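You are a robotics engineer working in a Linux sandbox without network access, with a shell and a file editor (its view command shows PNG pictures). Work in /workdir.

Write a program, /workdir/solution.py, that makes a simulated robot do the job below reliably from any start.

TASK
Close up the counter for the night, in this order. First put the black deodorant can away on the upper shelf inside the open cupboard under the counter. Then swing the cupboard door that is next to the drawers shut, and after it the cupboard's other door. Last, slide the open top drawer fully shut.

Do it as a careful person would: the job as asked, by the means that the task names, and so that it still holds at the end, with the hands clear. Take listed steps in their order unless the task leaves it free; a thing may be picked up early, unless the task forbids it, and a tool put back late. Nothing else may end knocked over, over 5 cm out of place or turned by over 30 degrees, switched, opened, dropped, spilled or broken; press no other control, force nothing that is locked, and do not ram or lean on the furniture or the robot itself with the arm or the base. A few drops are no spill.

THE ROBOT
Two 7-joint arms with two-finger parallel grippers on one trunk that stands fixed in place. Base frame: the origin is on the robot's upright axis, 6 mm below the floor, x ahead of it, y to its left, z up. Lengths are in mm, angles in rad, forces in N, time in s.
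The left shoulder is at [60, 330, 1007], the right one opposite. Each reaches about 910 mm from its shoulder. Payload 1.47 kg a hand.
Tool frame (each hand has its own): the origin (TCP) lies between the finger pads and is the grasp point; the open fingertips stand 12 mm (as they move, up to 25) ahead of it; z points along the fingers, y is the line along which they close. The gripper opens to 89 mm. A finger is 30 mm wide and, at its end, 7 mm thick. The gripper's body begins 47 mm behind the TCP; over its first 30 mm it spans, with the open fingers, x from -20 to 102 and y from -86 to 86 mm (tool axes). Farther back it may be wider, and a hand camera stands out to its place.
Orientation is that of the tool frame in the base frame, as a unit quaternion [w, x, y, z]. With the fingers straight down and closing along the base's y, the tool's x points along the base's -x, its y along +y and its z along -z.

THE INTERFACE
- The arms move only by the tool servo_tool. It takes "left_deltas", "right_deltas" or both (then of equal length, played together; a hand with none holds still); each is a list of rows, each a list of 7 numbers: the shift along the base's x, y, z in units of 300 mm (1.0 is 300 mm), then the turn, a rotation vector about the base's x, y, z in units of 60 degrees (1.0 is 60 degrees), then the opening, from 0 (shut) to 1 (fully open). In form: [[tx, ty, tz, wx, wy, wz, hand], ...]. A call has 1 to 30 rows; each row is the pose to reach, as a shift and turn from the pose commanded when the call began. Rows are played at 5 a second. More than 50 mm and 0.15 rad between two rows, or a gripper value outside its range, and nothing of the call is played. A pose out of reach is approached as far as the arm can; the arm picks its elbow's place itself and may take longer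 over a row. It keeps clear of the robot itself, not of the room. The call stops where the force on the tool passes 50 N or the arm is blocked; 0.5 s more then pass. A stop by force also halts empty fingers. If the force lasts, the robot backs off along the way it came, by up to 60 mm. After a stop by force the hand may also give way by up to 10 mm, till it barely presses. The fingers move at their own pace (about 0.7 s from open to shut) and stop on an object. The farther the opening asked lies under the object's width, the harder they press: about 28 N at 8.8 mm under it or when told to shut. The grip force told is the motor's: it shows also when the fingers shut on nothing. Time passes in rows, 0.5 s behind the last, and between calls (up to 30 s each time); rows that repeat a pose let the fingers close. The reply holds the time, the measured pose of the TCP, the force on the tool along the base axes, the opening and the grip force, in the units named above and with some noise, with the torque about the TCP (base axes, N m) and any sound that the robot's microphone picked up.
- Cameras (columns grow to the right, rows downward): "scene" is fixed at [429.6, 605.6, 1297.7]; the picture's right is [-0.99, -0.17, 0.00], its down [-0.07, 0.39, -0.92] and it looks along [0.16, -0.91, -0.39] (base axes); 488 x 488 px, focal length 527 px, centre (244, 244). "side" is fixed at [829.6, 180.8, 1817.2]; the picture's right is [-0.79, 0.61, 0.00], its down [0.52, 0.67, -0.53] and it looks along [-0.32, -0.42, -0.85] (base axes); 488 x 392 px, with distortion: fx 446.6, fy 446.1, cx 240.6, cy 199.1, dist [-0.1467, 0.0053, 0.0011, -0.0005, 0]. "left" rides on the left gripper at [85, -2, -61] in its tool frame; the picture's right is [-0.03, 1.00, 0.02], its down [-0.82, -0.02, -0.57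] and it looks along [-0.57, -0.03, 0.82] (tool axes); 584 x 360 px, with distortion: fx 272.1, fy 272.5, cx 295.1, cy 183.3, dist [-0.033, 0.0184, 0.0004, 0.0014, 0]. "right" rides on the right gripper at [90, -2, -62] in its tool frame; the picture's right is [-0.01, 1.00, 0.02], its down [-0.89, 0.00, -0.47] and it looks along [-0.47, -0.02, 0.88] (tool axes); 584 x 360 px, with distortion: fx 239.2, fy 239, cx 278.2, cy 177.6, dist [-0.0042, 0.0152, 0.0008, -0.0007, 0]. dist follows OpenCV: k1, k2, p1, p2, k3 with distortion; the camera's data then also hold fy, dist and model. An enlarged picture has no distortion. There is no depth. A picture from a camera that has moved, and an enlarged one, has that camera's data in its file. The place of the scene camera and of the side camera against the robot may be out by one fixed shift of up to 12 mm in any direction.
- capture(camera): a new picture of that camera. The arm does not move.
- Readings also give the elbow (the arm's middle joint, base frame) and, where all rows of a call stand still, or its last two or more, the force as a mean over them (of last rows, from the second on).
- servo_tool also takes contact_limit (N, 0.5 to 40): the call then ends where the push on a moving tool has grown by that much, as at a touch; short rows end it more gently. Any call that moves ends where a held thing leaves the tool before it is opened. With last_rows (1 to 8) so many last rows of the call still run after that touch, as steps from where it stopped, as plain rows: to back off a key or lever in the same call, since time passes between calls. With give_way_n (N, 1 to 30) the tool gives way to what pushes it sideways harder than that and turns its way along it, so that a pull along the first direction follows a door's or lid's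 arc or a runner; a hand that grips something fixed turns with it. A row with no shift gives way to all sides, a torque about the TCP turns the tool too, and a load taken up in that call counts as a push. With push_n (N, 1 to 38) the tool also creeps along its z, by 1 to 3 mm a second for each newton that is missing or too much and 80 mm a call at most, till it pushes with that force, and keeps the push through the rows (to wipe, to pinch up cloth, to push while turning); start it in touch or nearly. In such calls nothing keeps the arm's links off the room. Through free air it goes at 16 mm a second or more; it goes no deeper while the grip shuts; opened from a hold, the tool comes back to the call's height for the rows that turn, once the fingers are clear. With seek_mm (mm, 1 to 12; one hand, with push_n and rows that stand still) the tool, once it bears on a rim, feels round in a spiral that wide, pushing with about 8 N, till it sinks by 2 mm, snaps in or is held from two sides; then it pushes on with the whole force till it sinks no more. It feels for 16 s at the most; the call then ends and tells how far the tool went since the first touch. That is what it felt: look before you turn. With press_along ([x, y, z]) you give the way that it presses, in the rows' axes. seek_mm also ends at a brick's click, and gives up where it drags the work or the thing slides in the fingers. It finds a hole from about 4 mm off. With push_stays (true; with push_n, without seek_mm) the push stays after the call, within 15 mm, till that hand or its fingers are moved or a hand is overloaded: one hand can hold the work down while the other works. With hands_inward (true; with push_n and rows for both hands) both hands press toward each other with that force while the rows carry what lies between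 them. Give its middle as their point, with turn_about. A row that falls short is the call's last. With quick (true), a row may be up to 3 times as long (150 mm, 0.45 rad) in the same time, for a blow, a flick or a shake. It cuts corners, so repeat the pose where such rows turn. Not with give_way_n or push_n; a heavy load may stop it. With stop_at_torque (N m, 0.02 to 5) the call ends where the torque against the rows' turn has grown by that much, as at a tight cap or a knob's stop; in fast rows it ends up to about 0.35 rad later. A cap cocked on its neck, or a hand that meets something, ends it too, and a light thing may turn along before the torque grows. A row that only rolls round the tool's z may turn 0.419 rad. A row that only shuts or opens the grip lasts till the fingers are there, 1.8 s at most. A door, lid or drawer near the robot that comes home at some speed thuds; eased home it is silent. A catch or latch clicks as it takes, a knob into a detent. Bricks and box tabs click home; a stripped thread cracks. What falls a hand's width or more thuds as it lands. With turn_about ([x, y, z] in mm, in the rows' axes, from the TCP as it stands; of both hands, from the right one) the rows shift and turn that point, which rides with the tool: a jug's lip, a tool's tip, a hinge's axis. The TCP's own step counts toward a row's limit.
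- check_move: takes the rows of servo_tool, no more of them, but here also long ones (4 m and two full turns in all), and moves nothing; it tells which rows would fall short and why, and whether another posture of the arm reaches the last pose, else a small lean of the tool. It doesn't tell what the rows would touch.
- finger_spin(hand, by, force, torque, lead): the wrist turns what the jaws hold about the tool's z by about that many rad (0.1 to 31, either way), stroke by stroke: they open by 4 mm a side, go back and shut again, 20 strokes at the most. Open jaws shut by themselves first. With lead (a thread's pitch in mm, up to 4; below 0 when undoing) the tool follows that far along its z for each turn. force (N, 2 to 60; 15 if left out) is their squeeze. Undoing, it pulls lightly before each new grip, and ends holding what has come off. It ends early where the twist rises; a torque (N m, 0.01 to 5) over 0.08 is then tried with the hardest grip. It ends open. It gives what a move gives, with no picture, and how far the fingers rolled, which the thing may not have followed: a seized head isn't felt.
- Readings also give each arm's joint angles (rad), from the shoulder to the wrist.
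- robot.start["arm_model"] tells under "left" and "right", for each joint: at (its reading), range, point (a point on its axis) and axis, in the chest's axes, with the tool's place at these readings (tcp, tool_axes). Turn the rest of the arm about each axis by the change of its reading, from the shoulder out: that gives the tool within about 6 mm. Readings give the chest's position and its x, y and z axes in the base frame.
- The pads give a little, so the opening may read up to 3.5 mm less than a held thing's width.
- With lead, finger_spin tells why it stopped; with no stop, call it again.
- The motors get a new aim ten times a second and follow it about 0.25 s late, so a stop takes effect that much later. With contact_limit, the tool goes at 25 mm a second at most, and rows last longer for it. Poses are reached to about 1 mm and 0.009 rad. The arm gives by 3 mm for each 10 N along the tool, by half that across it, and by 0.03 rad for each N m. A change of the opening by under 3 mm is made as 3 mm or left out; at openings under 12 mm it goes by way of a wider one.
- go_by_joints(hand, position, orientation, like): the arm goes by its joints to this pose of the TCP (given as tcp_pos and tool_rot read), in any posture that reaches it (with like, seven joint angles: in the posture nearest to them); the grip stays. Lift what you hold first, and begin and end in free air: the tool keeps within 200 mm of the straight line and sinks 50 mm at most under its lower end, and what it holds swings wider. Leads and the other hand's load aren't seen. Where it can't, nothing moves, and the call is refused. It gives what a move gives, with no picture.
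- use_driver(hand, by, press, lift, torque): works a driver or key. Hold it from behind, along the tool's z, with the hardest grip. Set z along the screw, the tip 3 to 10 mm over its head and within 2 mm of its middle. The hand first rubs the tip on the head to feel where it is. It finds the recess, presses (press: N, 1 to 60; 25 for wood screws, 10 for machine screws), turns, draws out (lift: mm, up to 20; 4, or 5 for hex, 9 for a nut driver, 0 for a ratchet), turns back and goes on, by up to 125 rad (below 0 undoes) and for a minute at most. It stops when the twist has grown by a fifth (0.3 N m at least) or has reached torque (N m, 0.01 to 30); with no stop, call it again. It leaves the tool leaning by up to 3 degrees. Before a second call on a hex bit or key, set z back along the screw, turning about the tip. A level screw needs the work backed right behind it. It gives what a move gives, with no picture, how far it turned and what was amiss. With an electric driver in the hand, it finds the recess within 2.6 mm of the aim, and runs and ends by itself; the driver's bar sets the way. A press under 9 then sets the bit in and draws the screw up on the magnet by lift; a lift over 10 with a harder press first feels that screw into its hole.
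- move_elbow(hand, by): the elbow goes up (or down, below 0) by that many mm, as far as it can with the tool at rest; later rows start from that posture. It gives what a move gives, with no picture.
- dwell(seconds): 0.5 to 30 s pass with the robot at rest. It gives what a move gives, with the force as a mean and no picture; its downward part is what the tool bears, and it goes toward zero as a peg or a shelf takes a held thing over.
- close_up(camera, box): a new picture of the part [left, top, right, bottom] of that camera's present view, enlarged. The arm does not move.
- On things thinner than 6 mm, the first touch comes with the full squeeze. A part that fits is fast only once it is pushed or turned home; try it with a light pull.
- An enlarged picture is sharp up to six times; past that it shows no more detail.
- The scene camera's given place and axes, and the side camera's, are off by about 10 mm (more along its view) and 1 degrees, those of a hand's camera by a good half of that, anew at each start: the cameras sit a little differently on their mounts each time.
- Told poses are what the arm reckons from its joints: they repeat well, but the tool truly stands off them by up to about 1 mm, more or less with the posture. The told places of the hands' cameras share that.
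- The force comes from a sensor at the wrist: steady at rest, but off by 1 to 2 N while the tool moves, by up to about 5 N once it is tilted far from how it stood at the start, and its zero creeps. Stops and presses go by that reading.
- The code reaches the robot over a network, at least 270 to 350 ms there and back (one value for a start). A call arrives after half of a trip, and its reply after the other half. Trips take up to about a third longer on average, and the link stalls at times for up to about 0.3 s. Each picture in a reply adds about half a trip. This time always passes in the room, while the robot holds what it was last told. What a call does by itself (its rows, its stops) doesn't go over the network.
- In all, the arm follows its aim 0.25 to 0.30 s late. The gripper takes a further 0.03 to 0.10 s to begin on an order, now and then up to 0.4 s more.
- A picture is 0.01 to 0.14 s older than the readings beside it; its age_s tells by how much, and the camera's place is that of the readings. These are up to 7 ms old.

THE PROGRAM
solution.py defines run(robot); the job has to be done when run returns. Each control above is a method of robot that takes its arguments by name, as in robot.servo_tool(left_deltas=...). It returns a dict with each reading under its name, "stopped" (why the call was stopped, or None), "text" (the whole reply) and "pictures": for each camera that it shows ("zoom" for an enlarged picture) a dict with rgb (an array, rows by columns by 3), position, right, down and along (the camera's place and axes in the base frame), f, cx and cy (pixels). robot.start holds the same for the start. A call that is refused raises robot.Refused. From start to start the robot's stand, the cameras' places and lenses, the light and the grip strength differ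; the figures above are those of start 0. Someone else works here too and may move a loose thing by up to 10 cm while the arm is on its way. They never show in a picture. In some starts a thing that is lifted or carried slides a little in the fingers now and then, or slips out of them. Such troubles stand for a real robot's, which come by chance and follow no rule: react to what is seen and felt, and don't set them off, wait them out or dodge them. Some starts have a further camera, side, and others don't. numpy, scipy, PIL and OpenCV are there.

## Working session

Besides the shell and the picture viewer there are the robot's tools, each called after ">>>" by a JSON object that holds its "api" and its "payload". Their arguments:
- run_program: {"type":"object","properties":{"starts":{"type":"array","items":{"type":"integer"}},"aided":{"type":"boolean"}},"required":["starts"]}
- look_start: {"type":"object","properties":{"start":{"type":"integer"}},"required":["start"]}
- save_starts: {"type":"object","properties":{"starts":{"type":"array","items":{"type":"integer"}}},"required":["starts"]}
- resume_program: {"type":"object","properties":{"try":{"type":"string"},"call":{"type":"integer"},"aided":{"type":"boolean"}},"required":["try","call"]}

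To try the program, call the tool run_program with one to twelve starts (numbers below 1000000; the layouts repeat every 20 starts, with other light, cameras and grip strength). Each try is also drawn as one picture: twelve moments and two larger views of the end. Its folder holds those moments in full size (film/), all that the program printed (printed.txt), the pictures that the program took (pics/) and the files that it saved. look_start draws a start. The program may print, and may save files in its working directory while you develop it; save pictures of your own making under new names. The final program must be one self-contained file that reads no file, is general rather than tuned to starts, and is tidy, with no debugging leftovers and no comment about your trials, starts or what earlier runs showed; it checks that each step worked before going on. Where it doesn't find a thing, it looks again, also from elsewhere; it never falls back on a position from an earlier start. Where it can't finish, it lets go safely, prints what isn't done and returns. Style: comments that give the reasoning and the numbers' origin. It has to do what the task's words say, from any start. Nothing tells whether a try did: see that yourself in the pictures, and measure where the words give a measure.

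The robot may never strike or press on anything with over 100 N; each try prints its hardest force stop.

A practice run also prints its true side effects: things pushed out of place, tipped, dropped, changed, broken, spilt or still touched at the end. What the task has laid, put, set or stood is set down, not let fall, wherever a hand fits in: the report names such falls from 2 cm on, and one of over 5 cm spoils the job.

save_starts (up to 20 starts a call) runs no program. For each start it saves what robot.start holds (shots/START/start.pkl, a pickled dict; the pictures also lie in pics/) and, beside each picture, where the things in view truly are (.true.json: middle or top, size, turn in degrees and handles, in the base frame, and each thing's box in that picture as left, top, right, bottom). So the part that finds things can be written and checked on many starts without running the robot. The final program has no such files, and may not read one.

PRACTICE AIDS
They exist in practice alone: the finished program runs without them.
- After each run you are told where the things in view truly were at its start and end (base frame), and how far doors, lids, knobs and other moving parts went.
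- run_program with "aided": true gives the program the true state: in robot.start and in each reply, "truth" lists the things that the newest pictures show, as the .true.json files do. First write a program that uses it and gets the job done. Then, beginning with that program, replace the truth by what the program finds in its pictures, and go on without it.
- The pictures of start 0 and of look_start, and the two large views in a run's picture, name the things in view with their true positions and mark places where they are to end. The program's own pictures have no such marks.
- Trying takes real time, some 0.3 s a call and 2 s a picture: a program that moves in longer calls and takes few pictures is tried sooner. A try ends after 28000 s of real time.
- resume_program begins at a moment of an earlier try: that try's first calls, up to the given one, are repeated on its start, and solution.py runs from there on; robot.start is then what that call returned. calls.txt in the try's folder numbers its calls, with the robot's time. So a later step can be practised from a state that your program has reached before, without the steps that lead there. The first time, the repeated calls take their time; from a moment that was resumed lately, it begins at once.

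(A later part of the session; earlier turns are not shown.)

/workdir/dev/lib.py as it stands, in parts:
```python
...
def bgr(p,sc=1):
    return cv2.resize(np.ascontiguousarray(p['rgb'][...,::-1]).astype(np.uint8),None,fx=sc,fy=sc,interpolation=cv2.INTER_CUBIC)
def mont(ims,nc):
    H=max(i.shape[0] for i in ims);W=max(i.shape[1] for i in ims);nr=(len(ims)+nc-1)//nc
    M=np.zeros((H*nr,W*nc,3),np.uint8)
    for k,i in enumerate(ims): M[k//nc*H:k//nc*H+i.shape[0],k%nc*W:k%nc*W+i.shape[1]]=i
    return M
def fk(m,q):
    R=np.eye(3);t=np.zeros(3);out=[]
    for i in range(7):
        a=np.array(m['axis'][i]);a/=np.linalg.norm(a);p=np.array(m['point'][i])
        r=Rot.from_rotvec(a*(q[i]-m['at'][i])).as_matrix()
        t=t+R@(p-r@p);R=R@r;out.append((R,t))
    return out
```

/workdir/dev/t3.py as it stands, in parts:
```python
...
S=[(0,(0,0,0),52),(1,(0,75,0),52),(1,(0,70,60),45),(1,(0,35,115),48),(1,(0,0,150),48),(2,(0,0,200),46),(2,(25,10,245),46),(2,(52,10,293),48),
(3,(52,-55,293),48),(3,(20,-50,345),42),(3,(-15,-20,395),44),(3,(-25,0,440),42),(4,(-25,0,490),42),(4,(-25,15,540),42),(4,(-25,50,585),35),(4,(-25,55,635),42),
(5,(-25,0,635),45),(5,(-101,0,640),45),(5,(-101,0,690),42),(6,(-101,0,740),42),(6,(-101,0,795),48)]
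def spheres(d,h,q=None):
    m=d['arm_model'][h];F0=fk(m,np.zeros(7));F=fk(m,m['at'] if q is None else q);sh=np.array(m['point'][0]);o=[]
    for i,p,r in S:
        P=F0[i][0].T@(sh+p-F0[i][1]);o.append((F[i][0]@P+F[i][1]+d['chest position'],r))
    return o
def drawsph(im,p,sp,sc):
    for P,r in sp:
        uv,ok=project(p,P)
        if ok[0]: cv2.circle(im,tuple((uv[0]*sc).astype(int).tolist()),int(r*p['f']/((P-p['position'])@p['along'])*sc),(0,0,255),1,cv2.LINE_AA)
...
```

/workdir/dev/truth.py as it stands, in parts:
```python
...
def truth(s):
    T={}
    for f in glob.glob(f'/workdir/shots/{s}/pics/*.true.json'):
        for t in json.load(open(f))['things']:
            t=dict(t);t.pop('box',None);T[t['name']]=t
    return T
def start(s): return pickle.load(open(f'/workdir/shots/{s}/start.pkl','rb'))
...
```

View /workdir/out/a.png

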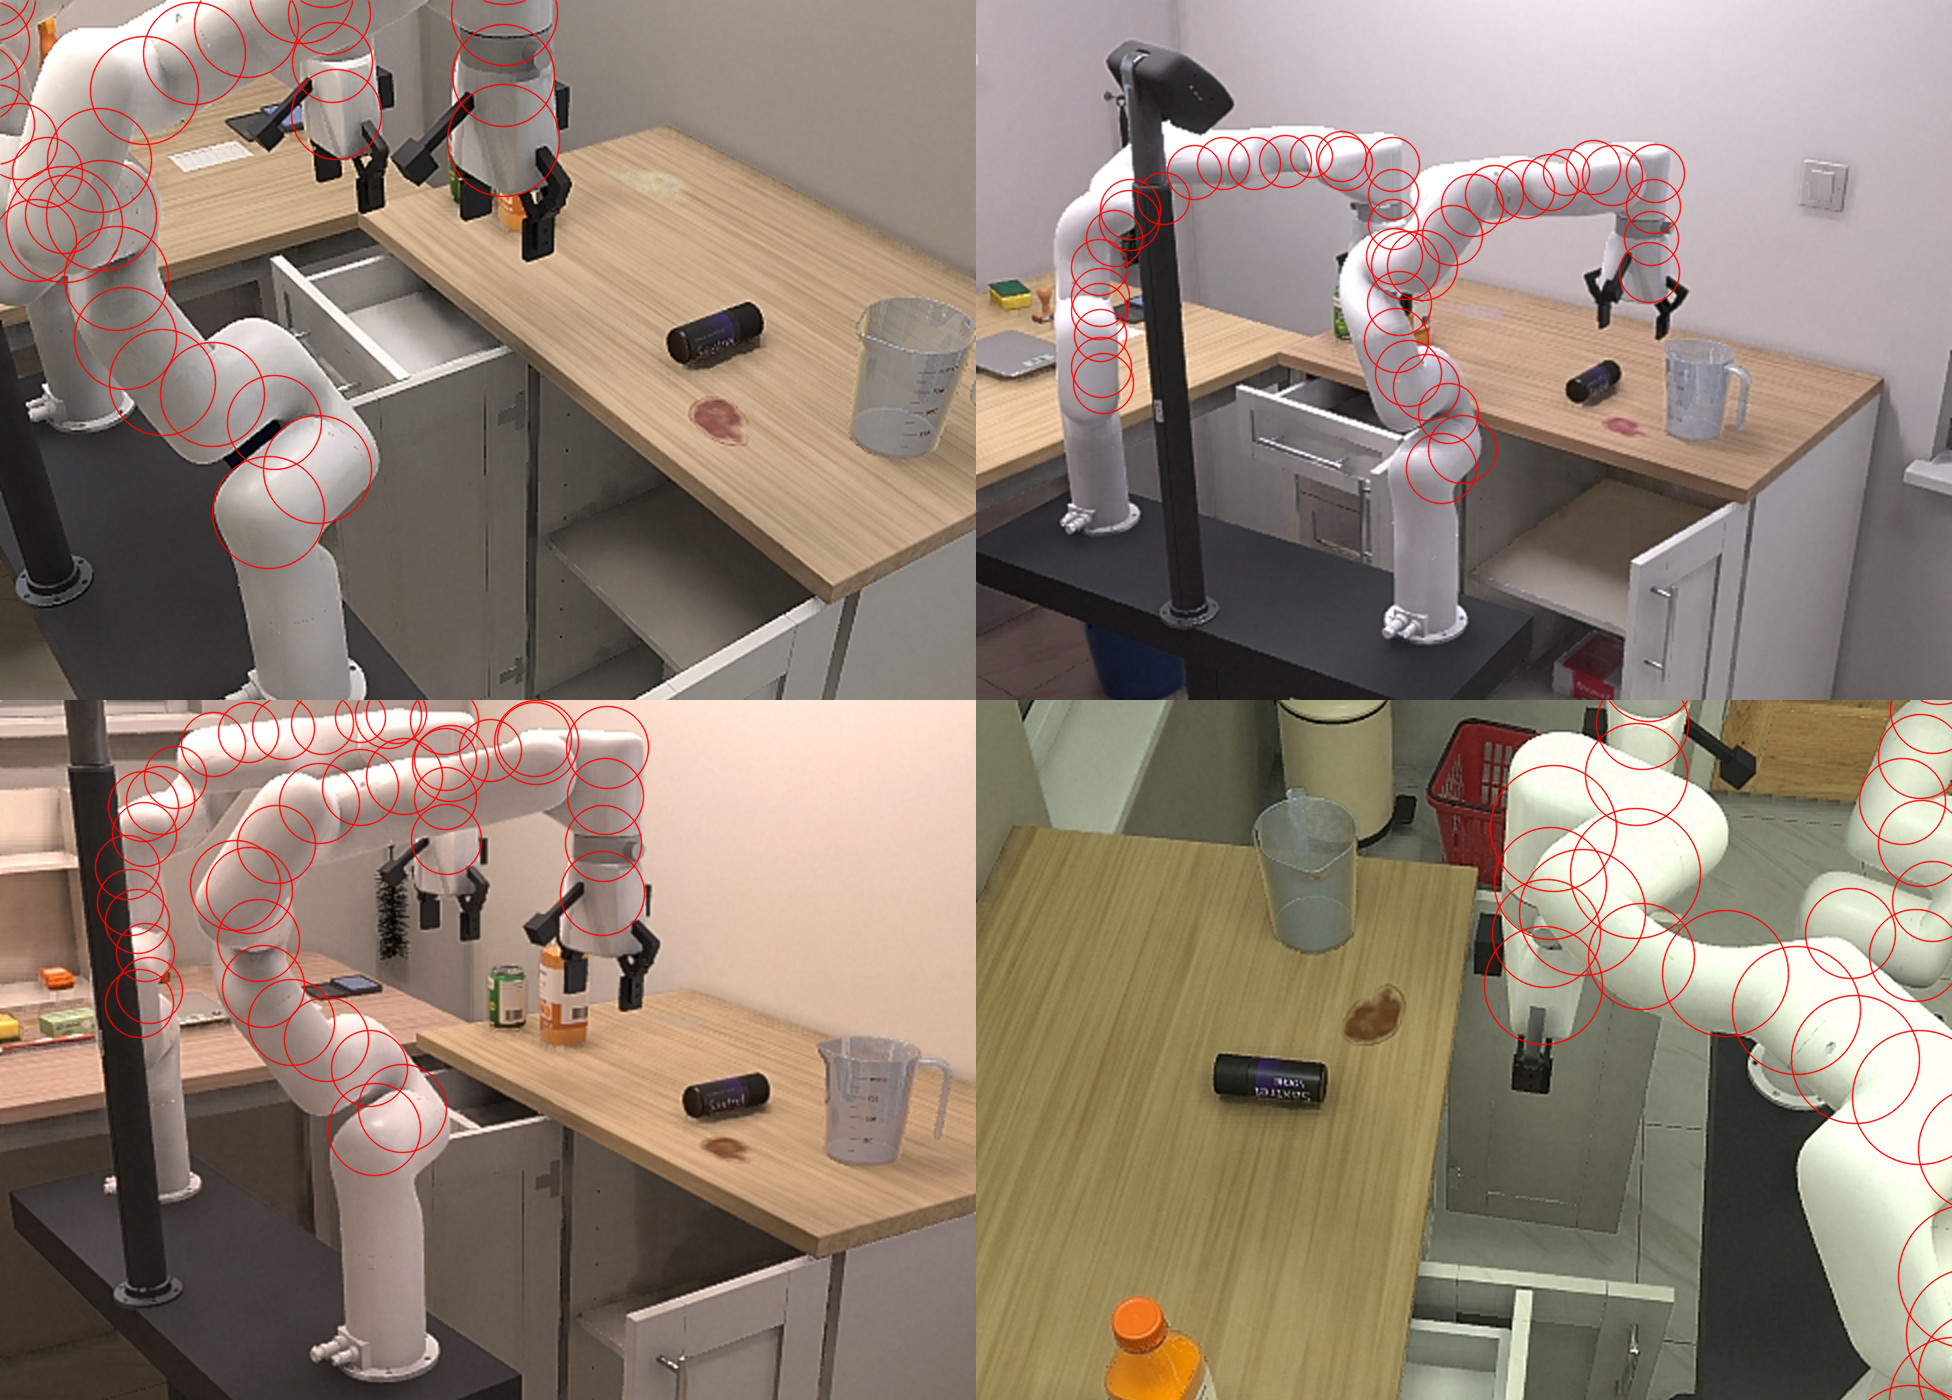

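```bash
cd /workdir/dev; cat > exp_head.py <<'E'
import numpy as np, pickle, time
from scipy.spatial.transform import Rotation as Rot
np.set_printoptions(precision=2,suppress=True,linewidth=200)
def aim(yaw,tilt,roll=0):
    y,t=np.radians([yaw,tilt])
    z=np.array([np.sin(t)*np.cos(y),np.sin(t)*np.sin(y),-np.cos(t)]);x=np.array([np.cos(t)*np.cos(y),np.cos(t)*np.sin(y),np.sin(t)])
    return np.c_[x,np.cross(z,x),z]@Rot.from_rotvec([0,0,np.radians(roll)]).as_matrix()
def quat(R):
    q=Rot.from_matrix(R).as_quat();return [float(q[3]),*map(float,q[:3])]
class X:
    def __init__(s,robot): s.r=robot;s.last=robot.start;s.log=[('start',{},robot.start)]
    def call(s,n,**k):
        try: r=getattr(s.r,n)(**k)
        except s.r.Refused as e:
            print('REFUSED',n,e);return None
        s.log.append((n,k,r))
        if 'right_tcp_pos' in r: s.last=r
        if r.get('stopped'): print('STOP',n,r['stopped'])
        return r
    def pose(s,h):
        q=s.last[h+'_tool_rot'];return np.array(s.last[h+'_tcp_pos']),Rot.from_quat(q[1:]+q[:1]).as_matrix()
    def q(s,h): return np.array(s.last[h+'_joint angles'])
    def rows(s,h,p,R,g,step=40):
        p0,R0=s.pose(h);d=np.array(p)-p0;w=Rot.from_matrix(R@R0.T).as_rotvec()
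        n=int(max(1,np.ceil(np.linalg.norm(d)/step),np.ceil(np.linalg.norm(w)/0.12)))
        return [[*map(float,d*i/n/300),*map(float,w*i/n/(np.pi/3)),g] for i in range(1,n+1)]
    def move(s,h,p,R,g=1,step=40,**k):
        while True:
            rows=s.rows(h,p,R,g,step);r=s.call('servo_tool',**{h+'_deltas':rows[:30]},**k)
            if r is None or r['stopped'] or len(rows)<=30: break
        print('move',h,np.round(p),'err',np.round(s.pose(h)[0]-p,1),'q',s.q(h),'F',s.last[h+'_ft_force'],'t',s.last['clock'],list(r['pictures']) if r else '');return r
    def joints(s,h,p,R,like=None):
        r=s.call('go_by_joints',hand=h,position=list(map(float,p)),orientation=quat(R),**({'like':list(map(float,like))} if like is not None else {}))
        print('joints',h,np.round(p),'q',s.q(h),'t',s.last['clock']);return r
    def save(s): pickle.dump(s.log,open('log.pkl','wb'))
def cabframe(truth):
    T={t['name']:t for t in (truth['things'] if isinstance(truth,dict) else truth)}
    L=np.array(T['left stock cupboard door']['pivot']);R=np.array(T['right stock cupboard door']['pivot'])
    o=(L+R)/2; v=(L-R);v/=np.linalg.norm(v); u=np.array([v[1],-v[0],0])
    return o,np.array([u,v,[0,0,1]]),T
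E
cat exp_head.py > ../solution.py; cat >> ../solution.py <<'E'
def run(robot):
    x=X(robot)
    try:
        o,M,T=cabframe(robot.start['truth']);yaw=np.degrees(np.arctan2(M[0,1],M[0,0]));W=lambda *p:o+np.array(p)@M
        r=x.joints('left',[330,250,1250],aim(-40,40),[0.3,-0.6,0,2,0,1,0]);print(r['text'])
        r=x.joints('right',[400,-330,1200],aim(0,45),[0,-0.5,0,2,0,0.9,0])
        r=x.call('capture',camera='right');print(r['text'],r.keys())
        x.call('capture',camera='left')
        x.move('left',[330,150,1300],aim(-95,110))
        x.call('capture',camera='left')
        r=x.move('right',W(100,100,520),aim(yaw,45));print(r['text'])
        x.move('right',W(-100,50,520),aim(yaw,45))
        r=x.call('check_move',right_deltas=x.rows('right',W(-100,50,150),aim(yaw,45),1));print(r['text'],r.keys())
        for p,t in [((-130,50,520),10),((-130,50,420),10),((-130,50,320),10),((-130,50,220),10),((-100,50,140),20),((-20,50,100),40),((40,50,80),50),((100,50,70),55)]:
            x.move('right',W(*p),aim(yaw,t))
        x.move('left',[400,150,1100],aim(-95,80))
        x.call('capture',camera='left');x.call('capture',camera='scene');x.call('capture',camera='side')
        for p,t in [((40,50,80),50),((-20,50,100),40),((-100,50,140),20),((-130,50,220),10),((-130,50,520),10)]:
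            x.move('right',W(*p),aim(yaw,t))
        x.move('right',[400,-330,1200],aim(0,45))
    finally: x.save()
E
```

```text
(no output)
```

>>> {"api": "run_program", "payload": {"starts": [5], "aided": true}}

```text
start 5: the program ran to its end; ended at 49 s after 27 calls; force stops 0; side effects: none; picture: runs/002_start5/film.png
truly, at the start (base frame, mm): deodorant can middle [718.0, -254.0, 922.0], turned 86.0 degrees; left stock cupboard door middle [425.0, -45.0, 509.0], turned to 90.0 degrees (shut 0.0, open 108.0); right stock cupboard door middle [385.0, -638.0, 509.0], turned to 96.5 degrees (shut 0.0, open 108.0); top drawer unit drawer middle [646.0, 151.0, 778.0], slid to 150.0 (shut 0.0, open 475.0); measuring jug middle [685.0, -532.0, 970.0], turned -109.0 degrees; deodorant cap middle [767.0, -258.0, 922.0], turned 86.0 degrees
truly, at the end (base frame, mm): deodorant can middle [718.0, -254.0, 922.0], turned 86.0 degrees; left stock cupboard door middle [425.0, -45.0, 509.0], turned to 90.0 degrees (shut 0.0, open 108.0); right stock cupboard door middle [385.0, -638.0, 509.0], turned to 96.5 degrees (shut 0.0, open 108.0); top drawer unit drawer middle [646.0, 151.0, 778.0], slid to 150.0 (shut 0.0, open 475.0); lid middle [751.0, 174.0, 1127.0], turned -104.0 degrees; drink can middle [709.0, 279.0, 960.0], turned -108.0 degrees; orange juice bottle middle [751.0, 174.0, 1014.0], turned -104.0 degrees; measuring jug middle [685.0, -532.0, 970.0], turned -109.0 degrees
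truly, parts that move: left stock cupboard door turns from 0 (shut) to 108 (open) degrees: 90 at the start, 90 to 90 on the way, 90 at the end; right stock cupboard door turns from 0 (shut) to 108 (open) degrees: 96.5 at the start, 96.5 to 96.5 on the way, 96.5 at the end; top drawer unit drawer slides from 0 (shut) to 475 (open) mm: 150 at the start, 150 to 150 on the way, 150 at the end
 -0.5]
right_ft_torque: [0.07, 0.03, 0.01]
right_gripper_width: 89.0
right_finger_force: 0.1
right_joint angles: [-0.391, 0.042, 0.506, 2.147, -0.674, 0.23, 0.775]
right_elbow: [123.1, -328.8, 1298.0]
right joints allow a turn about the tool's z of: [2.269, -3.84]
chest position: [-0.0, 0.2, 1006.8]
chest axes: [[1.0, 0.0, 0.0], [0.0, 1.0, -0.0001], [0.0, 0.0001, 1.0]]
move right [ 458. -287. 1027.] err [-1.7  0.5 -1. ] q [-0.01 -0.77  0.16  2.86 -0.15  0.27  0.35] F [0.7, -0.6, -0.8] t 19.8 []
every row is in reach dict_keys(['stopped', 'text', 'every row is in reach', 'truth', 'pictures'])
move right [ 428. -285. 1027.] err [ 0.5 -0.2  1.1] q [ 0.1  -0.5   0.04  2.38 -0.02  1.09  0.2 ] F [0.2, 0.2, -0.1] t 22.3 []
move right [ 428. -285.  927.] err [0.2 0.4 0.3] q [ 0.09 -0.41  0.05  2.61 -0.02  0.77  0.22] F [0.0, -0.1, 0.2] t 23.8 []
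move right [ 428. -285.  827.] err [-0.2 -0.1 -1. ] q [ 0.07 -0.16  0.06  2.74 -0.06  0.39  0.25] F [0.2, 0.1, 0.0] t 25.5 []
move right [ 428. -285.  727.] err [ 0.   0.5 -0.3] q [ 0.13  0.23 -0.07  2.72 -0.39  0.02  0.53] F [0.2, 0.1, -0.2] t 27.1 []
move right [ 458. -287.  647.] err [ 0.5 -0.8  0.8] q [ 0.5   0.71 -0.4   2.62 -0.33 -0.51  0.61] F [0.4, -0.2, -0.1] t 28.6 []
move right [ 537. -292.  607.] err [-0.8  0.3 -0.5] q [ 0.57  1.16 -0.4   2.35 -0.01 -0.94  0.59] F [0.3, -0.5, -0.6] t 30.2 []
move right [ 597. -296.  587.] err [ 0.7 -0.2  0.1] q [ 0.55  1.36 -0.41  2.08  0.13 -1.    0.56] F [0.7, -1.0, -1.0] t 31.5 []
move right [ 657. -300.  577.] err [-0.   0.1  0.4] q [ 0.52  1.49 -0.44  1.82  0.18 -0.96  0.57] F [0.2, -1.1, -1.0] t 32.9 []
move left [ 400  150 1100] err [ 1.1 -0.3 -0.1] q [ 1.99 -0.55 -1.96  2.06 -2.19 -1.24  0.99] F [-1.0, -1.9, 0.2] t 35.0 []
move right [ 597. -296.  587.] err [-0.3  0.2  0.3] q [ 0.56  1.36 -0.4   2.08  0.13 -1.02  0.57] F [0.5, -0.7, -1.0] t 38.0 []
move right [ 537. -292.  607.] err [ 1.3 -0.4  0.1] q [ 0.58  1.16 -0.41  2.34 -0.01 -0.94  0.59] F [0.4, -0.5, -0.7] t 40.1 []
move right [ 458. -287.  647.] err [-0.9 -0.2 -0.2] q [ 0.49  0.71 -0.39  2.62 -0.3  -0.52  0.59] F [0.2, -0.1, -0.6] t 41.8 []
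move right [ 428. -285.  727.] err [0.1 0.6 0.3] q [ 0.1   0.23 -0.05  2.72 -0.45  0.02  0.56] F [0.0, 0.4, -0.4] t 43.4 []
move right [ 428. -285. 1027.] err [ 0.4  0.1 -0.8] q [-0.04 -0.51  0.14  2.39  0.05  1.09  0.15] F [0.0, -0.2, -0.2] t 45.9 []
move right [ 400 -330 1200] err [-0.2 -0.1 -0.2] q [-0.04 -1.01  0.02  2.47  0.04  0.9  -0.03] F [0.4, -0.6, -0.8] t 48.8 []
```

```bash
cd /workdir; ls runs runs/002_start5 runs/002_start5/*/; head -75 runs/002_start5/printed.txt | grep -v -E "ft_|chest|finger|gripper"
```

```text
runs:
002_start5

runs/002_start5:
calls.txt
film
film.png
log.pkl
pics
printed.txt
solution.py

runs/002_start5/film/:
00_0s.png
01_6s.png
02_14s.png
03_14s.png
04_20s.png
05_26s.png
06_32s.png
07_36s.png
08_42s.png
09_42s.png
10_49s.png
11_49s.png

runs/002_start5/pics/:
000_left.json
000_left.png
000_right.json
000_right.png
000_scene.json
000_scene.png
000_side.json
000_side.png
004_right.json
004_right.png
005_left.json
005_left.png
008_left.json
008_left.png
024_left.json
024_left.png
025_scene.json
025_scene.png
026_side.json
026_side.png
joints left [ 330  250 1250] q [-0.55 -0.48  0.17  1.75 -2.46 -1.5   2.15] t 5.8
clock: 5.8
right_tcp_pos: [455.3, -449.0, 1131.2]
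right_tool_rot: [0.0, -0.002, 1.0, -0.001]
right_joint angles: [-1.339, -0.335, 0.845, 1.775, 0.246, 1.593, 2.621]
right_elbow: [84.0, -259.0, 1295.1]
joints right [ 400 -330 1200] q [ 0.   -1.01  0.    2.48  0.    0.9  -0.  ] t 9.8
taken dict_keys(['stopped', 'text', 'taken', 'truth', 'pictures'])
move left [ 330  150 1300] err [0.2 0.7 0. ] q [ 1.24 -0.28 -1.22  2.25 -1.52 -1.66  1.01] F [-1.7, -2.0, -0.1] t 14.4 []
move right [ 661. -250. 1027.] err [ 1.2 -0.5  0.8] q [-0.39  0.04  0.51  2.15 -0.67  0.23  0.78] F [0.4, -0.5, -0.5] t 17.7 []
clock: 17.7
right_tcp_pos: [661.7, -251.0, 1027.8]
right_tool_rot: [0.013, 0.924, -0.031, 0.382]
right_joint angles: [-0.391, 0.042, 0.506, 2.147, -0.674, 0.23, 0.775]
right_elbow: [123.1, -328.8, 1298.0]
right joints allow a turn about the tool's z of: [2.269, -3.84]
move right [ 458. -287. 1027.] err [-1.7  0.5 -1. ] q [-0.01 -0.77  0.16  2.86 -0.15  0.27  0.35] F [0.7, -0.6, -0.8] t 19.8 []
every row is in reach dict_keys(['stopped', 'text', 'every row is in reach', 'truth', 'pictures'])
move right [ 428. -285. 1027.] err [ 0.5 -0.2  1.1] q [ 0.1  -0.5   0.04  2.38 -0.02  1.09  0.2 ] F [0.2, 0.2, -0.1] t 22.3 []
move right [ 428. -285.  927.] err [0.2 0.4 0.3] q [ 0.09 -0.41  0.05  2.61 -0.02  0.77  0.22] F [0.0, -0.1, 0.2] t 23.8 []
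move right [ 428. -285.  827.] err [-0.2 -0.1 -1. ] q [ 0.07 -0.16  0.06  2.74 -0.06  0.39  0.25] F [0.2, 0.1, 0.0] t 25.5 []
move right [ 428. -285.  727.] err [ 0.   0.5 -0.3] q [ 0.13  0.23 -0.07  2.72 -0.39  0.02  0.53] F [0.2, 0.1, -0.2] t 27.1 []
move right [ 458. -287.  647.] err [ 0.5 -0.8  0.8] q [ 0.5   0.71 -0.4   2.62 -0.33 -0.51  0.61] F [0.4, -0.2, -0.1] t 28.6 []
move right [ 537. -292.  607.] err [-0.8  0.3 -0.5] q [ 0.57  1.16 -0.4   2.35 -0.01 -0.94  0.59] F [0.3, -0.5, -0.6] t 30.2 []
move right [ 597. -296.  587.] err [ 0.7 -0.2  0.1] q [ 0.55  1.36 -0.41  2.08  0.13 -1.    0.56] F [0.7, -1.0, -1.0] t 31.5 []
move right [ 657. -300.  577.] err [-0.   0.1  0.4] q [ 0.52  1.49 -0.44  1.82  0.18 -0.96  0.57] F [0.2, -1.1, -1.0] t 32.9 []
move left [ 400  150 1100] err [ 1.1 -0.3 -0.1] q [ 1.99 -0.55 -1.96  2.06 -2.19 -1.24  0.99] F [-1.0, -1.9, 0.2] t 35.0 []
move right [ 597. -296.  587.] err [-0.3  0.2  0.3] q [ 0.56  1.36 -0.4   2.08  0.13 -1.02  0.57] F [0.5, -0.7, -1.0] t 38.0 []
move right [ 537. -292.  607.] err [ 1.3 -0.4  0.1] q [ 0.58  1.16 -0.41  2.34 -0.01 -0.94  0.59] F [0.4, -0.5, -0.7] t 40.1 []
move right [ 458. -287.  647.] err [-0.9 -0.2 -0.2] q [ 0.49  0.71 -0.39  2.62 -0.3  -0.52  0.59] F [0.2, -0.1, -0.6] t 41.8 []
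move right [ 428. -285.  727.] err [0.1 0.6 0.3] q [ 0.1   0.23 -0.05  2.72 -0.45  0.02  0.56] F [0.0, 0.4, -0.4] t 43.4 []
move right [ 428. -285. 1027.] err [ 0.4  0.1 -0.8] q [-0.04 -0.51  0.14  2.39  0.05  1.09  0.15] F [0.0, -0.2, -0.2] t 45.9 []
move right [ 400 -330 1200] err [-0.2 -0.1 -0.2] q [-0.04 -1.01  0.02  2.47  0.04  0.9  -0.03] F [0.4, -0.6, -0.8] t 48.8 []
```

View /workdir/runs/002_start5/film.png

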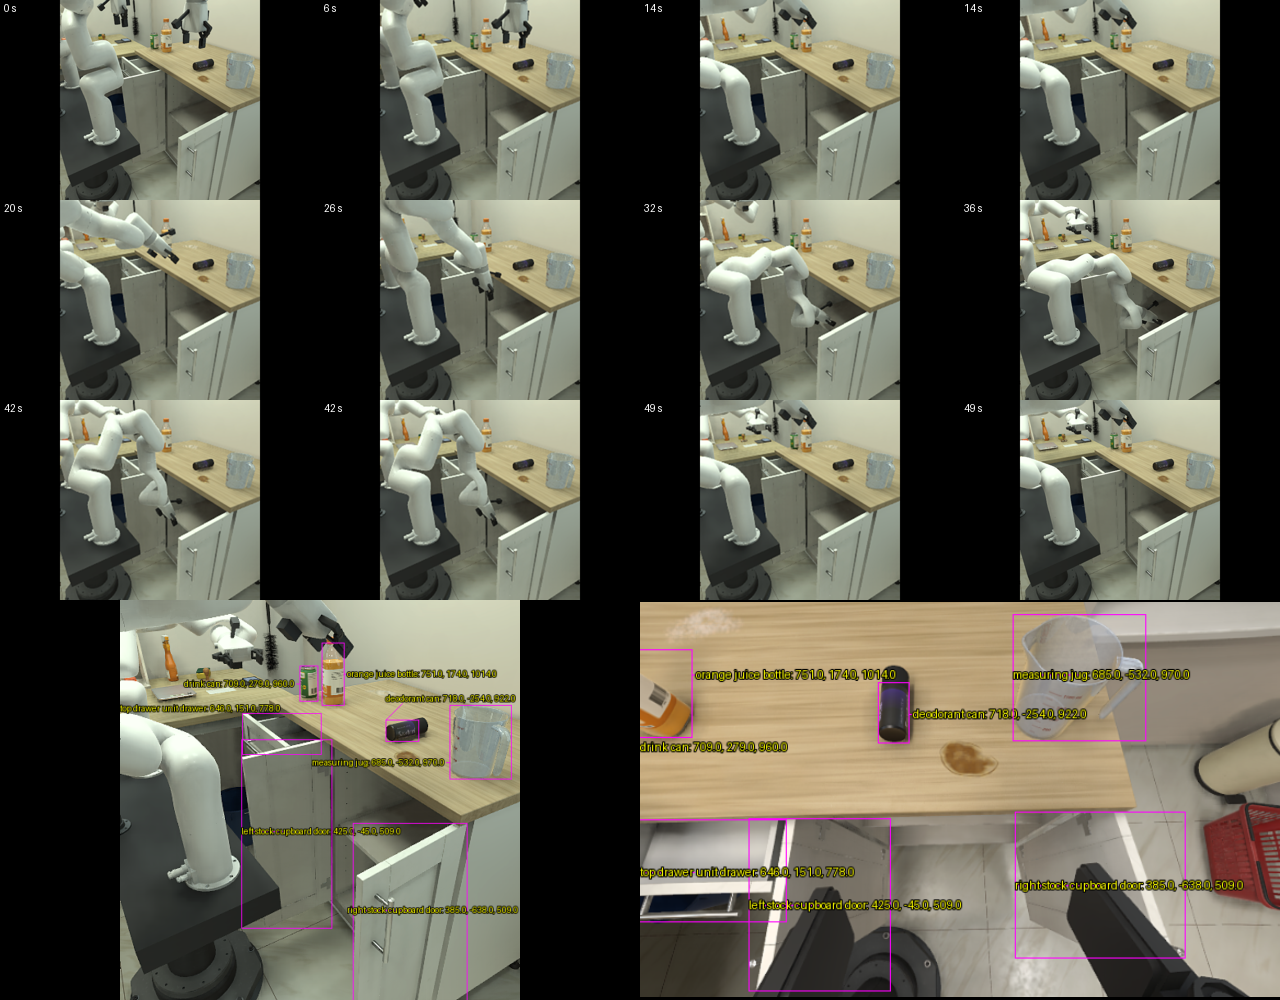

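```bash
cd /workdir/dev; cat > t4.py <<'E'
from t3 import *
import pickle
np.set_printoptions(precision=2,suppress=True,linewidth=200)
L=pickle.load(open('../runs/002_start5/log.pkl','rb'));d=L[0][2];ims=[]
last=d
for n,k,r in L[1:]:
    if n=='capture' and k['camera']!='right':
        p=r['pictures'][k['camera']];im=bgr(p,1.6);drawsph(im,p,spheres(d,'right',last['right_joint angles']),1.6);ims.append(im)
    if 'right_tcp_pos' in r: last=r
cv2.imwrite('../out/a.png',mont(ims[1:],2))
def pj(m,q):
    F=fk(m,q);R,t=F[-1];p=R@m['tcp']+t;A=np.array([F[i][0]@m['axis'][i] for i in range(7)]);P=np.array([F[i][0]@m['point'][i]+F[i][1] for i in range(7)])
    return p,R@np.array(m['tool_axes']).T,np.r_[np.cross(A,p-P).T/300,A.T]
last=d
for n,k,r in L[1:]:
    for h in ['right','left']:
      if n=='servo_tool' and h+'_deltas' in k:
        m=d['arm_model'][h];q=np.array(last[h+'_joint angles']);p0,R0,J=pj(m,q);row=np.array(k[h+'_deltas'][-1]);N=len(k[h+'_deltas'])*2
        for i in range(1,N+1):
            pt=p0+row[:3]*300*i/N;Rt=Rot.from_rotvec(row[3:6]*np.pi/3*i/N).as_matrix()@R0
            for it in range(20):
                p,R,J=pj(m,q);e=np.r_[(pt-p)/300,Rot.from_matrix(Rt@R.T).as_rotvec()]
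                q=q+J.T@np.linalg.solve(J@J.T+1e-3*np.eye(6),e)
        print(h,q,np.array(r[h+'_joint angles']),np.linalg.svd(J)[1][-1])
    if 'right_tcp_pos' in r: last=r
E
python3 t4.py
```

```text
left [-0.05 -0.09 -0.04  2.24 -1.36 -1.9   1.06] [ 1.24 -0.28 -1.22  2.25 -1.52 -1.66  1.01] 0.4773101529006523
right [-0.4   0.04  0.51  2.15 -0.68  0.22  0.78] [-0.39  0.04  0.51  2.15 -0.67  0.23  0.78] 0.15105911884559392
right [-0.02 -0.76  0.17  2.85 -0.14  0.27  0.34] [-0.01 -0.77  0.16  2.86 -0.15  0.27  0.35] 0.34231134916807815
right [ 0.1  -0.51  0.04  2.39 -0.02  1.09  0.21] [ 0.1  -0.5   0.04  2.38 -0.02  1.09  0.2 ] 0.4754356564691164
right [ 0.1  -0.41  0.04  2.61 -0.02  0.77  0.22] [ 0.09 -0.41  0.05  2.61 -0.02  0.77  0.22] 0.46912004319535927
right [ 0.07 -0.16  0.06  2.74 -0.06  0.39  0.26] [ 0.07 -0.16  0.06  2.74 -0.06  0.39  0.25] 0.267155813064413
right [ 0.12  0.23 -0.07  2.72 -0.39  0.02  0.52] [ 0.13  0.23 -0.07  2.72 -0.39  0.02  0.53] 0.1151701977963574
right [ 0.51  0.72 -0.41  2.62 -0.33 -0.52  0.62] [ 0.5   0.71 -0.4   2.62 -0.33 -0.51  0.61] 0.29543390695123434
right [ 0.59  1.16 -0.42  2.35 -0.01 -0.94  0.61] [ 0.57  1.16 -0.4   2.35 -0.01 -0.94  0.59] 0.39059252922696014
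right [ 0.56  1.36 -0.41  2.08  0.13 -1.01  0.58] [ 0.55  1.36 -0.41  2.08  0.13 -1.    0.56] 0.4033749321356463
right [ 0.51  1.49 -0.43  1.82  0.18 -0.95  0.55] [ 0.52  1.49 -0.44  1.82  0.18 -0.96  0.57] 0.38973273639247047
left [ 0.92  0.63 -1.28  2.14 -1.56 -2.12  0.65] [ 1.99 -0.55 -1.96  2.06 -2.19 -1.24  0.99] 0.3636783690304812
right [ 0.56  1.37 -0.41  2.08  0.13 -1.01  0.59] [ 0.56  1.36 -0.4   2.08  0.13 -1.02  0.57] 0.4036756676466315
right [ 0.57  1.15 -0.4   2.35 -0.   -0.94  0.58] [ 0.58  1.16 -0.41  2.34 -0.01 -0.94  0.59] 0.39049141771300533
right [ 0.5   0.72 -0.4   2.62 -0.32 -0.52  0.61] [ 0.49  0.71 -0.39  2.62 -0.3  -0.52  0.59] 0.29606230506295783
right [ 0.09  0.23 -0.05  2.72 -0.46  0.02  0.57] [ 0.1   0.23 -0.05  2.72 -0.45  0.02  0.56] 0.11116527937953977
right [-0.04 -0.51  0.15  2.39  0.06  1.09  0.14] [-0.04 -0.51  0.14  2.39  0.05  1.09  0.15] 0.470224216370768
right [-0.02 -1.01  0.01  2.47  0.02  0.89 -0.02] [-0.04 -1.01  0.02  2.47  0.04  0.9  -0.03] 0.47651324952470403
```

View /workdir/out/a.png

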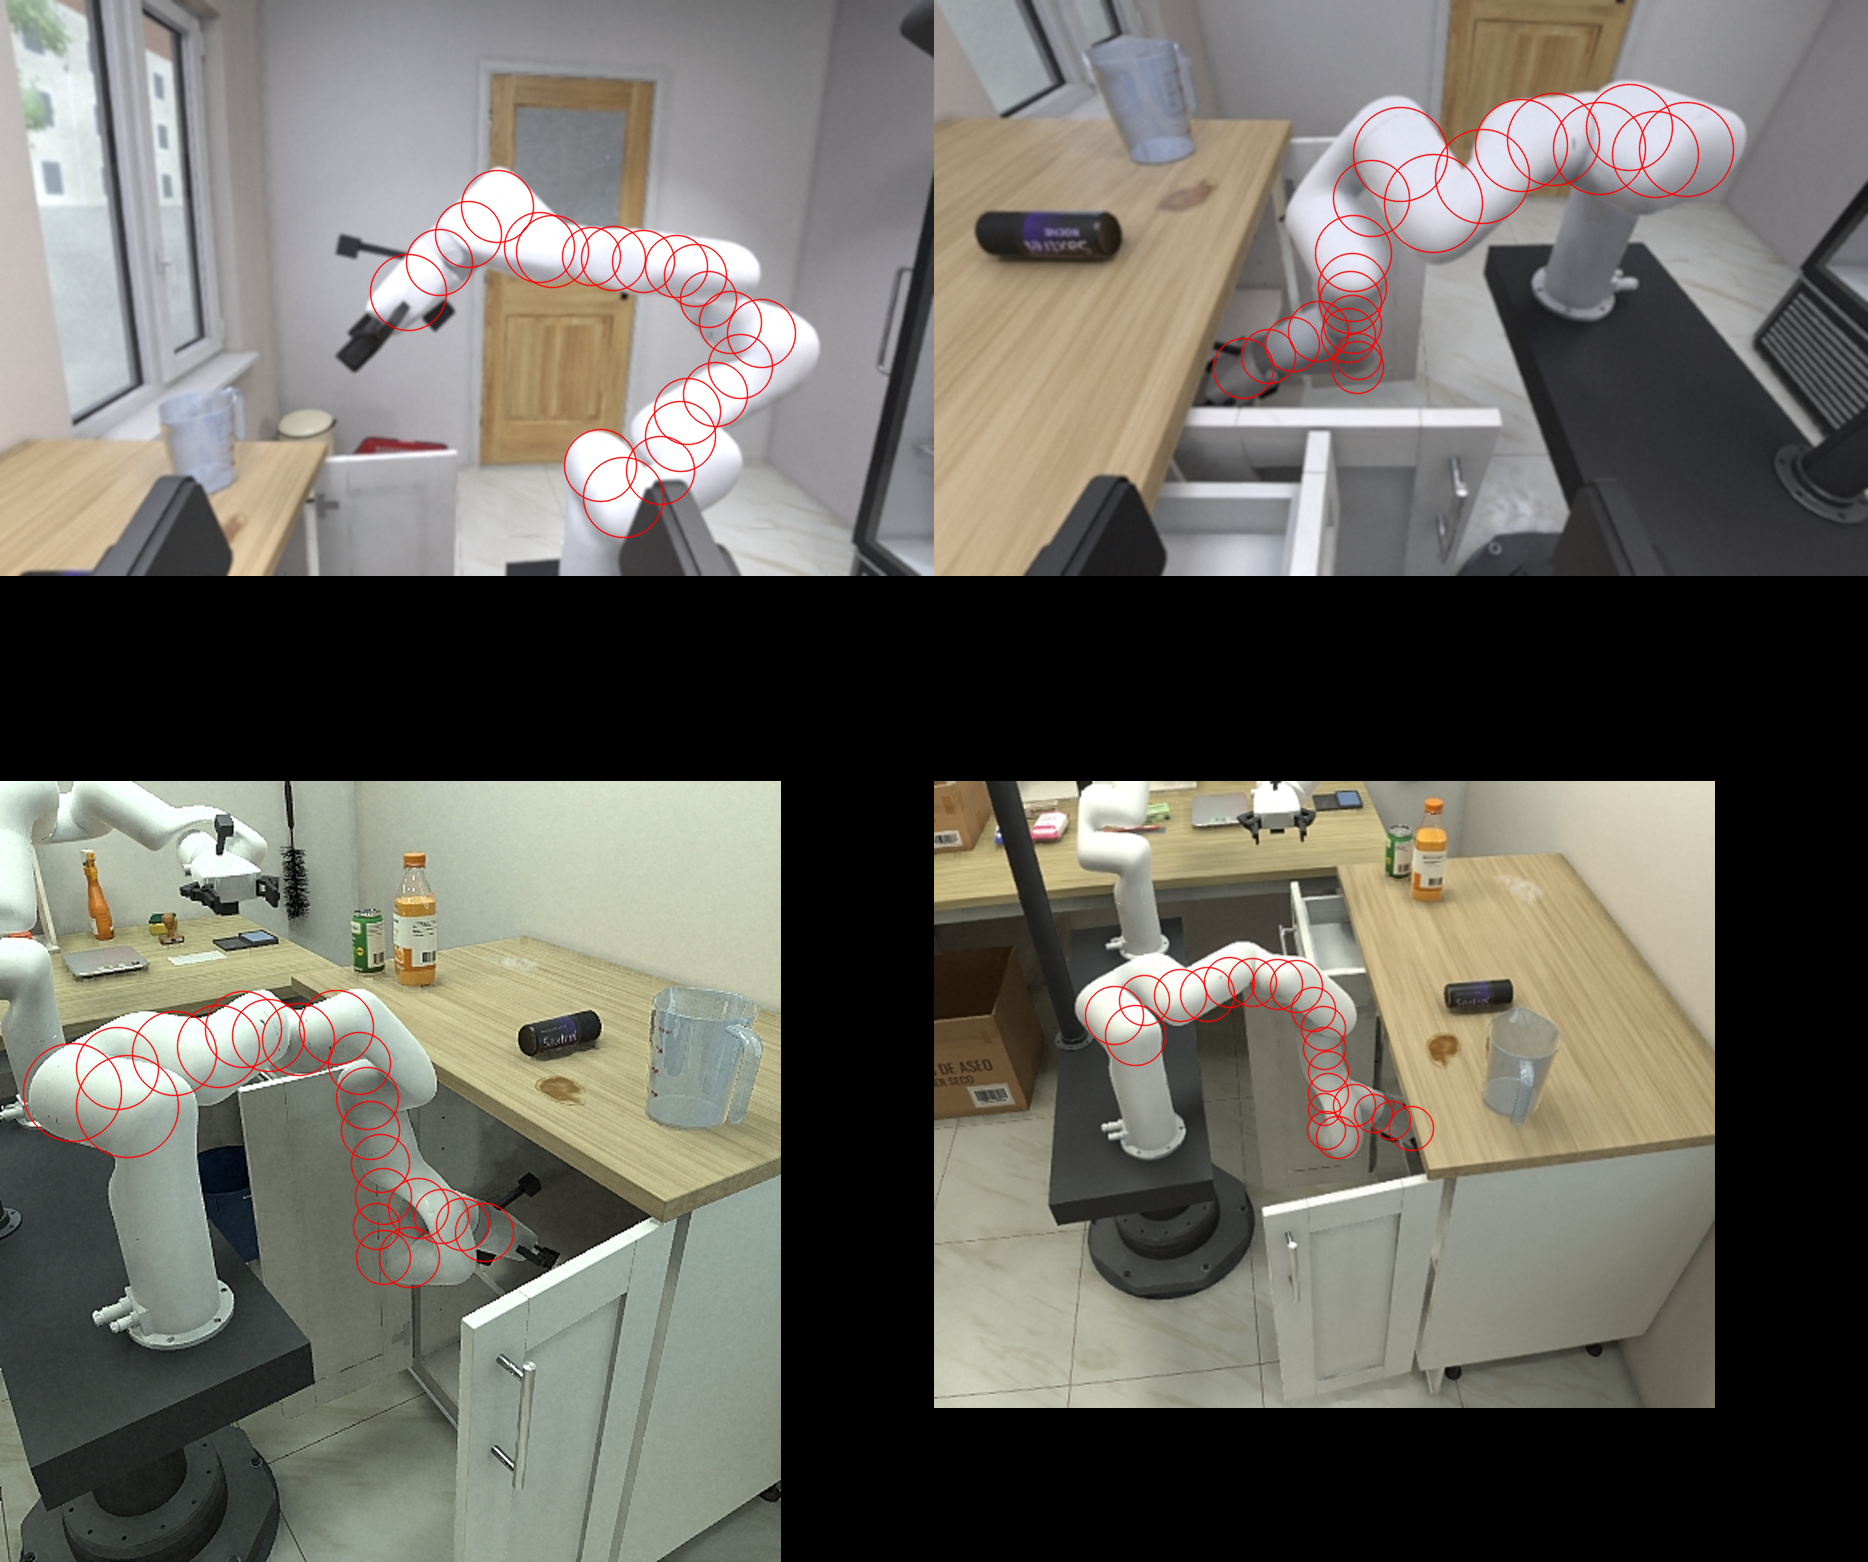

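```bash
cd /workdir/dev; cat exp_head.py > ../solution.py; cat >> ../solution.py <<'E'
def run(robot):
    x=X(robot)
    try:
        o,M,T=cabframe(robot.start['truth']);yaw=np.degrees(np.arctan2(M[0,1],M[0,0]));W=lambda *p:o+np.array(p)@M
        x.move('left',[380,200,1250],aim(0,0,180))
        x.move('left',[380,200,1250],aim(-90,0))
        r=x.joints('right',[400,-330,1200],aim(0,45),[0,-0.5,0,2,0,0.9,0])
        x.move('right',[440,-330,1030],aim(0,10))
        x.move('right',[440,-330,730],aim(0,10))
        x.move('right',[540,-330,610],aim(0,40))
        x.move('left',[330,-100,1350],aim(-90,45))
        x.call('capture',camera='left')
        x.move('left',[330,50,1100],aim(-90,90))
        x.call('capture',camera='left')
        x.move('right',[440,-330,730],aim(0,10))
        x.move('right',[440,-330,1030],aim(0,10))
        x.call('capture',camera='left')
        x.move('right',[640,-330,1030],aim(0,45))
        x.call('capture',camera='left')
        x.move('left',[330,-100,1500],aim(-90,55))
        x.call('capture',camera='left')
        x.move('left',[600,-50,1350],aim(-130,80))
        x.move('right',[440,-330,1030],aim(0,10))
        x.call('capture',camera='left')
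    finally: x.save()
E
```

```text
(no output)
```

>>> {"api": "run_program", "payload": {"starts": [5], "aided": true}}

```text
start 5: the program ran to its end; ended at 39 s after 20 calls; force stops 3, the hardest at 75 N; side effects: none; picture: runs/003_start5/film.png
truly, at the start (base frame, mm): deodorant can middle [718.0, -254.0, 922.0], turned 86.0 degrees; left stock cupboard door middle [425.0, -45.0, 509.0], turned to 90.0 degrees (shut 0.0, open 108.0); right stock cupboard door middle [385.0, -638.0, 509.0], turned to 96.5 degrees (shut 0.0, open 108.0); top drawer unit drawer middle [646.0, 151.0, 778.0], slid to 150.0 (shut 0.0, open 475.0); measuring jug middle [685.0, -532.0, 970.0], turned -109.0 degrees; deodorant cap middle [767.0, -258.0, 922.0], turned 86.0 degrees
truly, at the end (base frame, mm): deodorant can middle [718.0, -254.0, 922.0], turned 86.0 degrees; left stock cupboard door middle [425.0, -45.0, 509.0], turned to 90.0 degrees (shut 0.0, open 108.0); right stock cupboard door middle [385.0, -638.0, 509.0], turned to 96.5 degrees (shut 0.0, open 108.0); top drawer unit drawer middle [646.0, 151.0, 778.0], slid to 150.0 (shut 0.0, open 475.0); measuring jug middle [685.0, -532.0, 970.0], turned -109.0 degrees; deodorant cap middle [767.0, -258.0, 922.0], turned 86.0 degrees
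truly, parts that move: left stock cupboard door turns from 0 (shut) to 108 (open) degrees: 90 at the start, 90 to 90 on the way, 90 at the end; right stock cupboard door turns from 0 (shut) to 108 (open) degrees: 96.5 at the start, 96.5 to 96.5 on the way, 96.5 at the end; top drawer unit drawer slides from 0 (shut) to 475 (open) mm: 150 at the start, 150 to 150 on the way, 150 at the end
move left [ 380  200 1250] err [ 0.   0.6 -0.1] q [ 0.67 -0.27 -0.21  1.47 -0.06  1.93 -2.69] F [0.0, -0.2, -0.1] t 2.2 []
move left [ 380  200 1250] err [-0.2 -0.5 -0.2] q [ 0.45 -0.26 -0.05  1.47 -0.01  1.93 -1.17] F [0.1, -0.1, 0.3] t 5.9 []
joints right [ 400 -330 1200] q [ 0.   -1.01  0.    2.47 -0.01  0.9   0.01] t 9.9
move right [ 440 -330 1030] err [ 0.2 -0.3 -0.7] q [ 0.01 -0.47 -0.01  2.36  0.    1.08  0.  ] F [-0.2, 0.1, -0.3] t 12.3 []
STOP servo_tool stopped in row 8 (right hand): the force on the tool passed its limit at 75 N (the readings are from after the stop); the commanded pose is now the measured one
move right [ 440 -330  730] err [ 0.2 -1.  85.6] q [ 0.01 -0.1  -0.02  2.72  0.01  0.34 -0.01] F [0.4, 0.0, -0.4] t 14.7 []
STOP servo_tool stopped in row 3 (right hand): the force on the tool passed its limit at 52 N (the readings are from after the stop); the commanded pose is now the measured one
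move right [ 540 -330  610] err [-88.5   0.  189.4] q [ 0.01 -0.02 -0.01  2.79 -0.01  0.05  0.01] F [0.6, 0.8, 1.0] t 16.0 []
move left [ 330 -100 1350] err [-1.2 -0.7  0.9] q [ 0.6  -0.15  0.15  1.4   0.57  1.33 -0.78] F [-0.5, -0.8, 0.4] t 18.7 []
move left [ 330   50 1100] err [ 0.5  0.8 -0.3] q [ 0.73 -0.64 -0.48  2.76  1.55  1.14 -2.23] F [-1.5, -1.9, 0.0] t 21.8 []
STOP servo_tool stopped in row 2 (right hand): the force on the tool passed its limit at 69 N (the readings are from after the stop); the commanded pose is now the measured one
move right [ 440 -330  730] err [11.2 -0.4 62.5] q [ 0.    0.   -0.01  2.8  -0.03  0.01  0.04] F [0.1, -0.5, -0.1] t 23.7 []
move right [ 440 -330 1030] err [-1.4  0.7 -0.8] q [ 0.01 -0.47 -0.    2.35 -0.01  1.1   0.01] F [0.2, -0.1, -0.3] t 25.9 []
move right [ 640 -330 1030] err [ 0.5 -0.9 -0.2] q [ 0.02 -0.06 -0.02  2.29  0.03  0.13 -0.03] F [0.0, -0.5, -0.8] t 28.5 []
move left [ 330 -100 1500] err [-1.8  0.4 -1.3] q [ 0.62  0.31  0.17  0.38  0.59  1.66 -0.5 ] F [-1.0, -1.4, 0.4] t 33.0 []
move left [ 600  -50 1350] err [-168.9  -32.1   91.8] q [ 0.2   0.54  0.72  0.43  0.59  1.65 -0.81] F [-1.0, -1.4, 0.2] t 35.8 []
move right [ 440 -330 1030] err [0.5 0.2 0.6] q [ 0.01 -0.48 -0.01  2.37 -0.    1.07  0.  ] F [-0.1, -0.2, -0.4] t 37.9 []
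```

```bash
cd /workdir/dev; cat > t5.py <<'E'
import t3
from t3 import *
import pickle,glob
t3.S[:]=[(0,(0,0,0),52),(1,(0,85,0),50),(1,(0,85,85),46),(1,(0,45,110),45),(1,(0,0,135),48),(2,(0,0,200),46),(2,(25,15,245),46),(2,(52,25,293),48),
(3,(52,-65,293),45),(3,(15,-65,335),42),(3,(-25,-65,375),42),(3,(-25,-30,400),42),(3,(-25,0,425),44),(4,(-25,0,490),42),(4,(-25,15,540),38),(4,(-25,45,585),35),(4,(-25,50,635),42),
(5,(-25,-30,635),42),(5,(-60,-15,635),42),(5,(-101,0,635),44),(5,(-101,0,690),42),(6,(-101,0,740),42),(6,(-101,0,795),48)]
L=pickle.load(open(sorted(glob.glob('../runs/*'))[-1]+'/log.pkl','rb'));d=L[0][2];ims=[]
last=d
for n,k,r in L[1:]:
    if n=='capture' and k['camera']!='right':
        p=r['pictures'][k['camera']];im=bgr(p,1.5);drawsph(im,p,spheres(d,'right',last['right_joint angles']),1.5);ims.append(im)
    if 'right_tcp_pos' in r: last=r
cv2.imwrite('../out/a.png',mont(ims,2))
E
python3 t5.py
```

```text
(no output)
```

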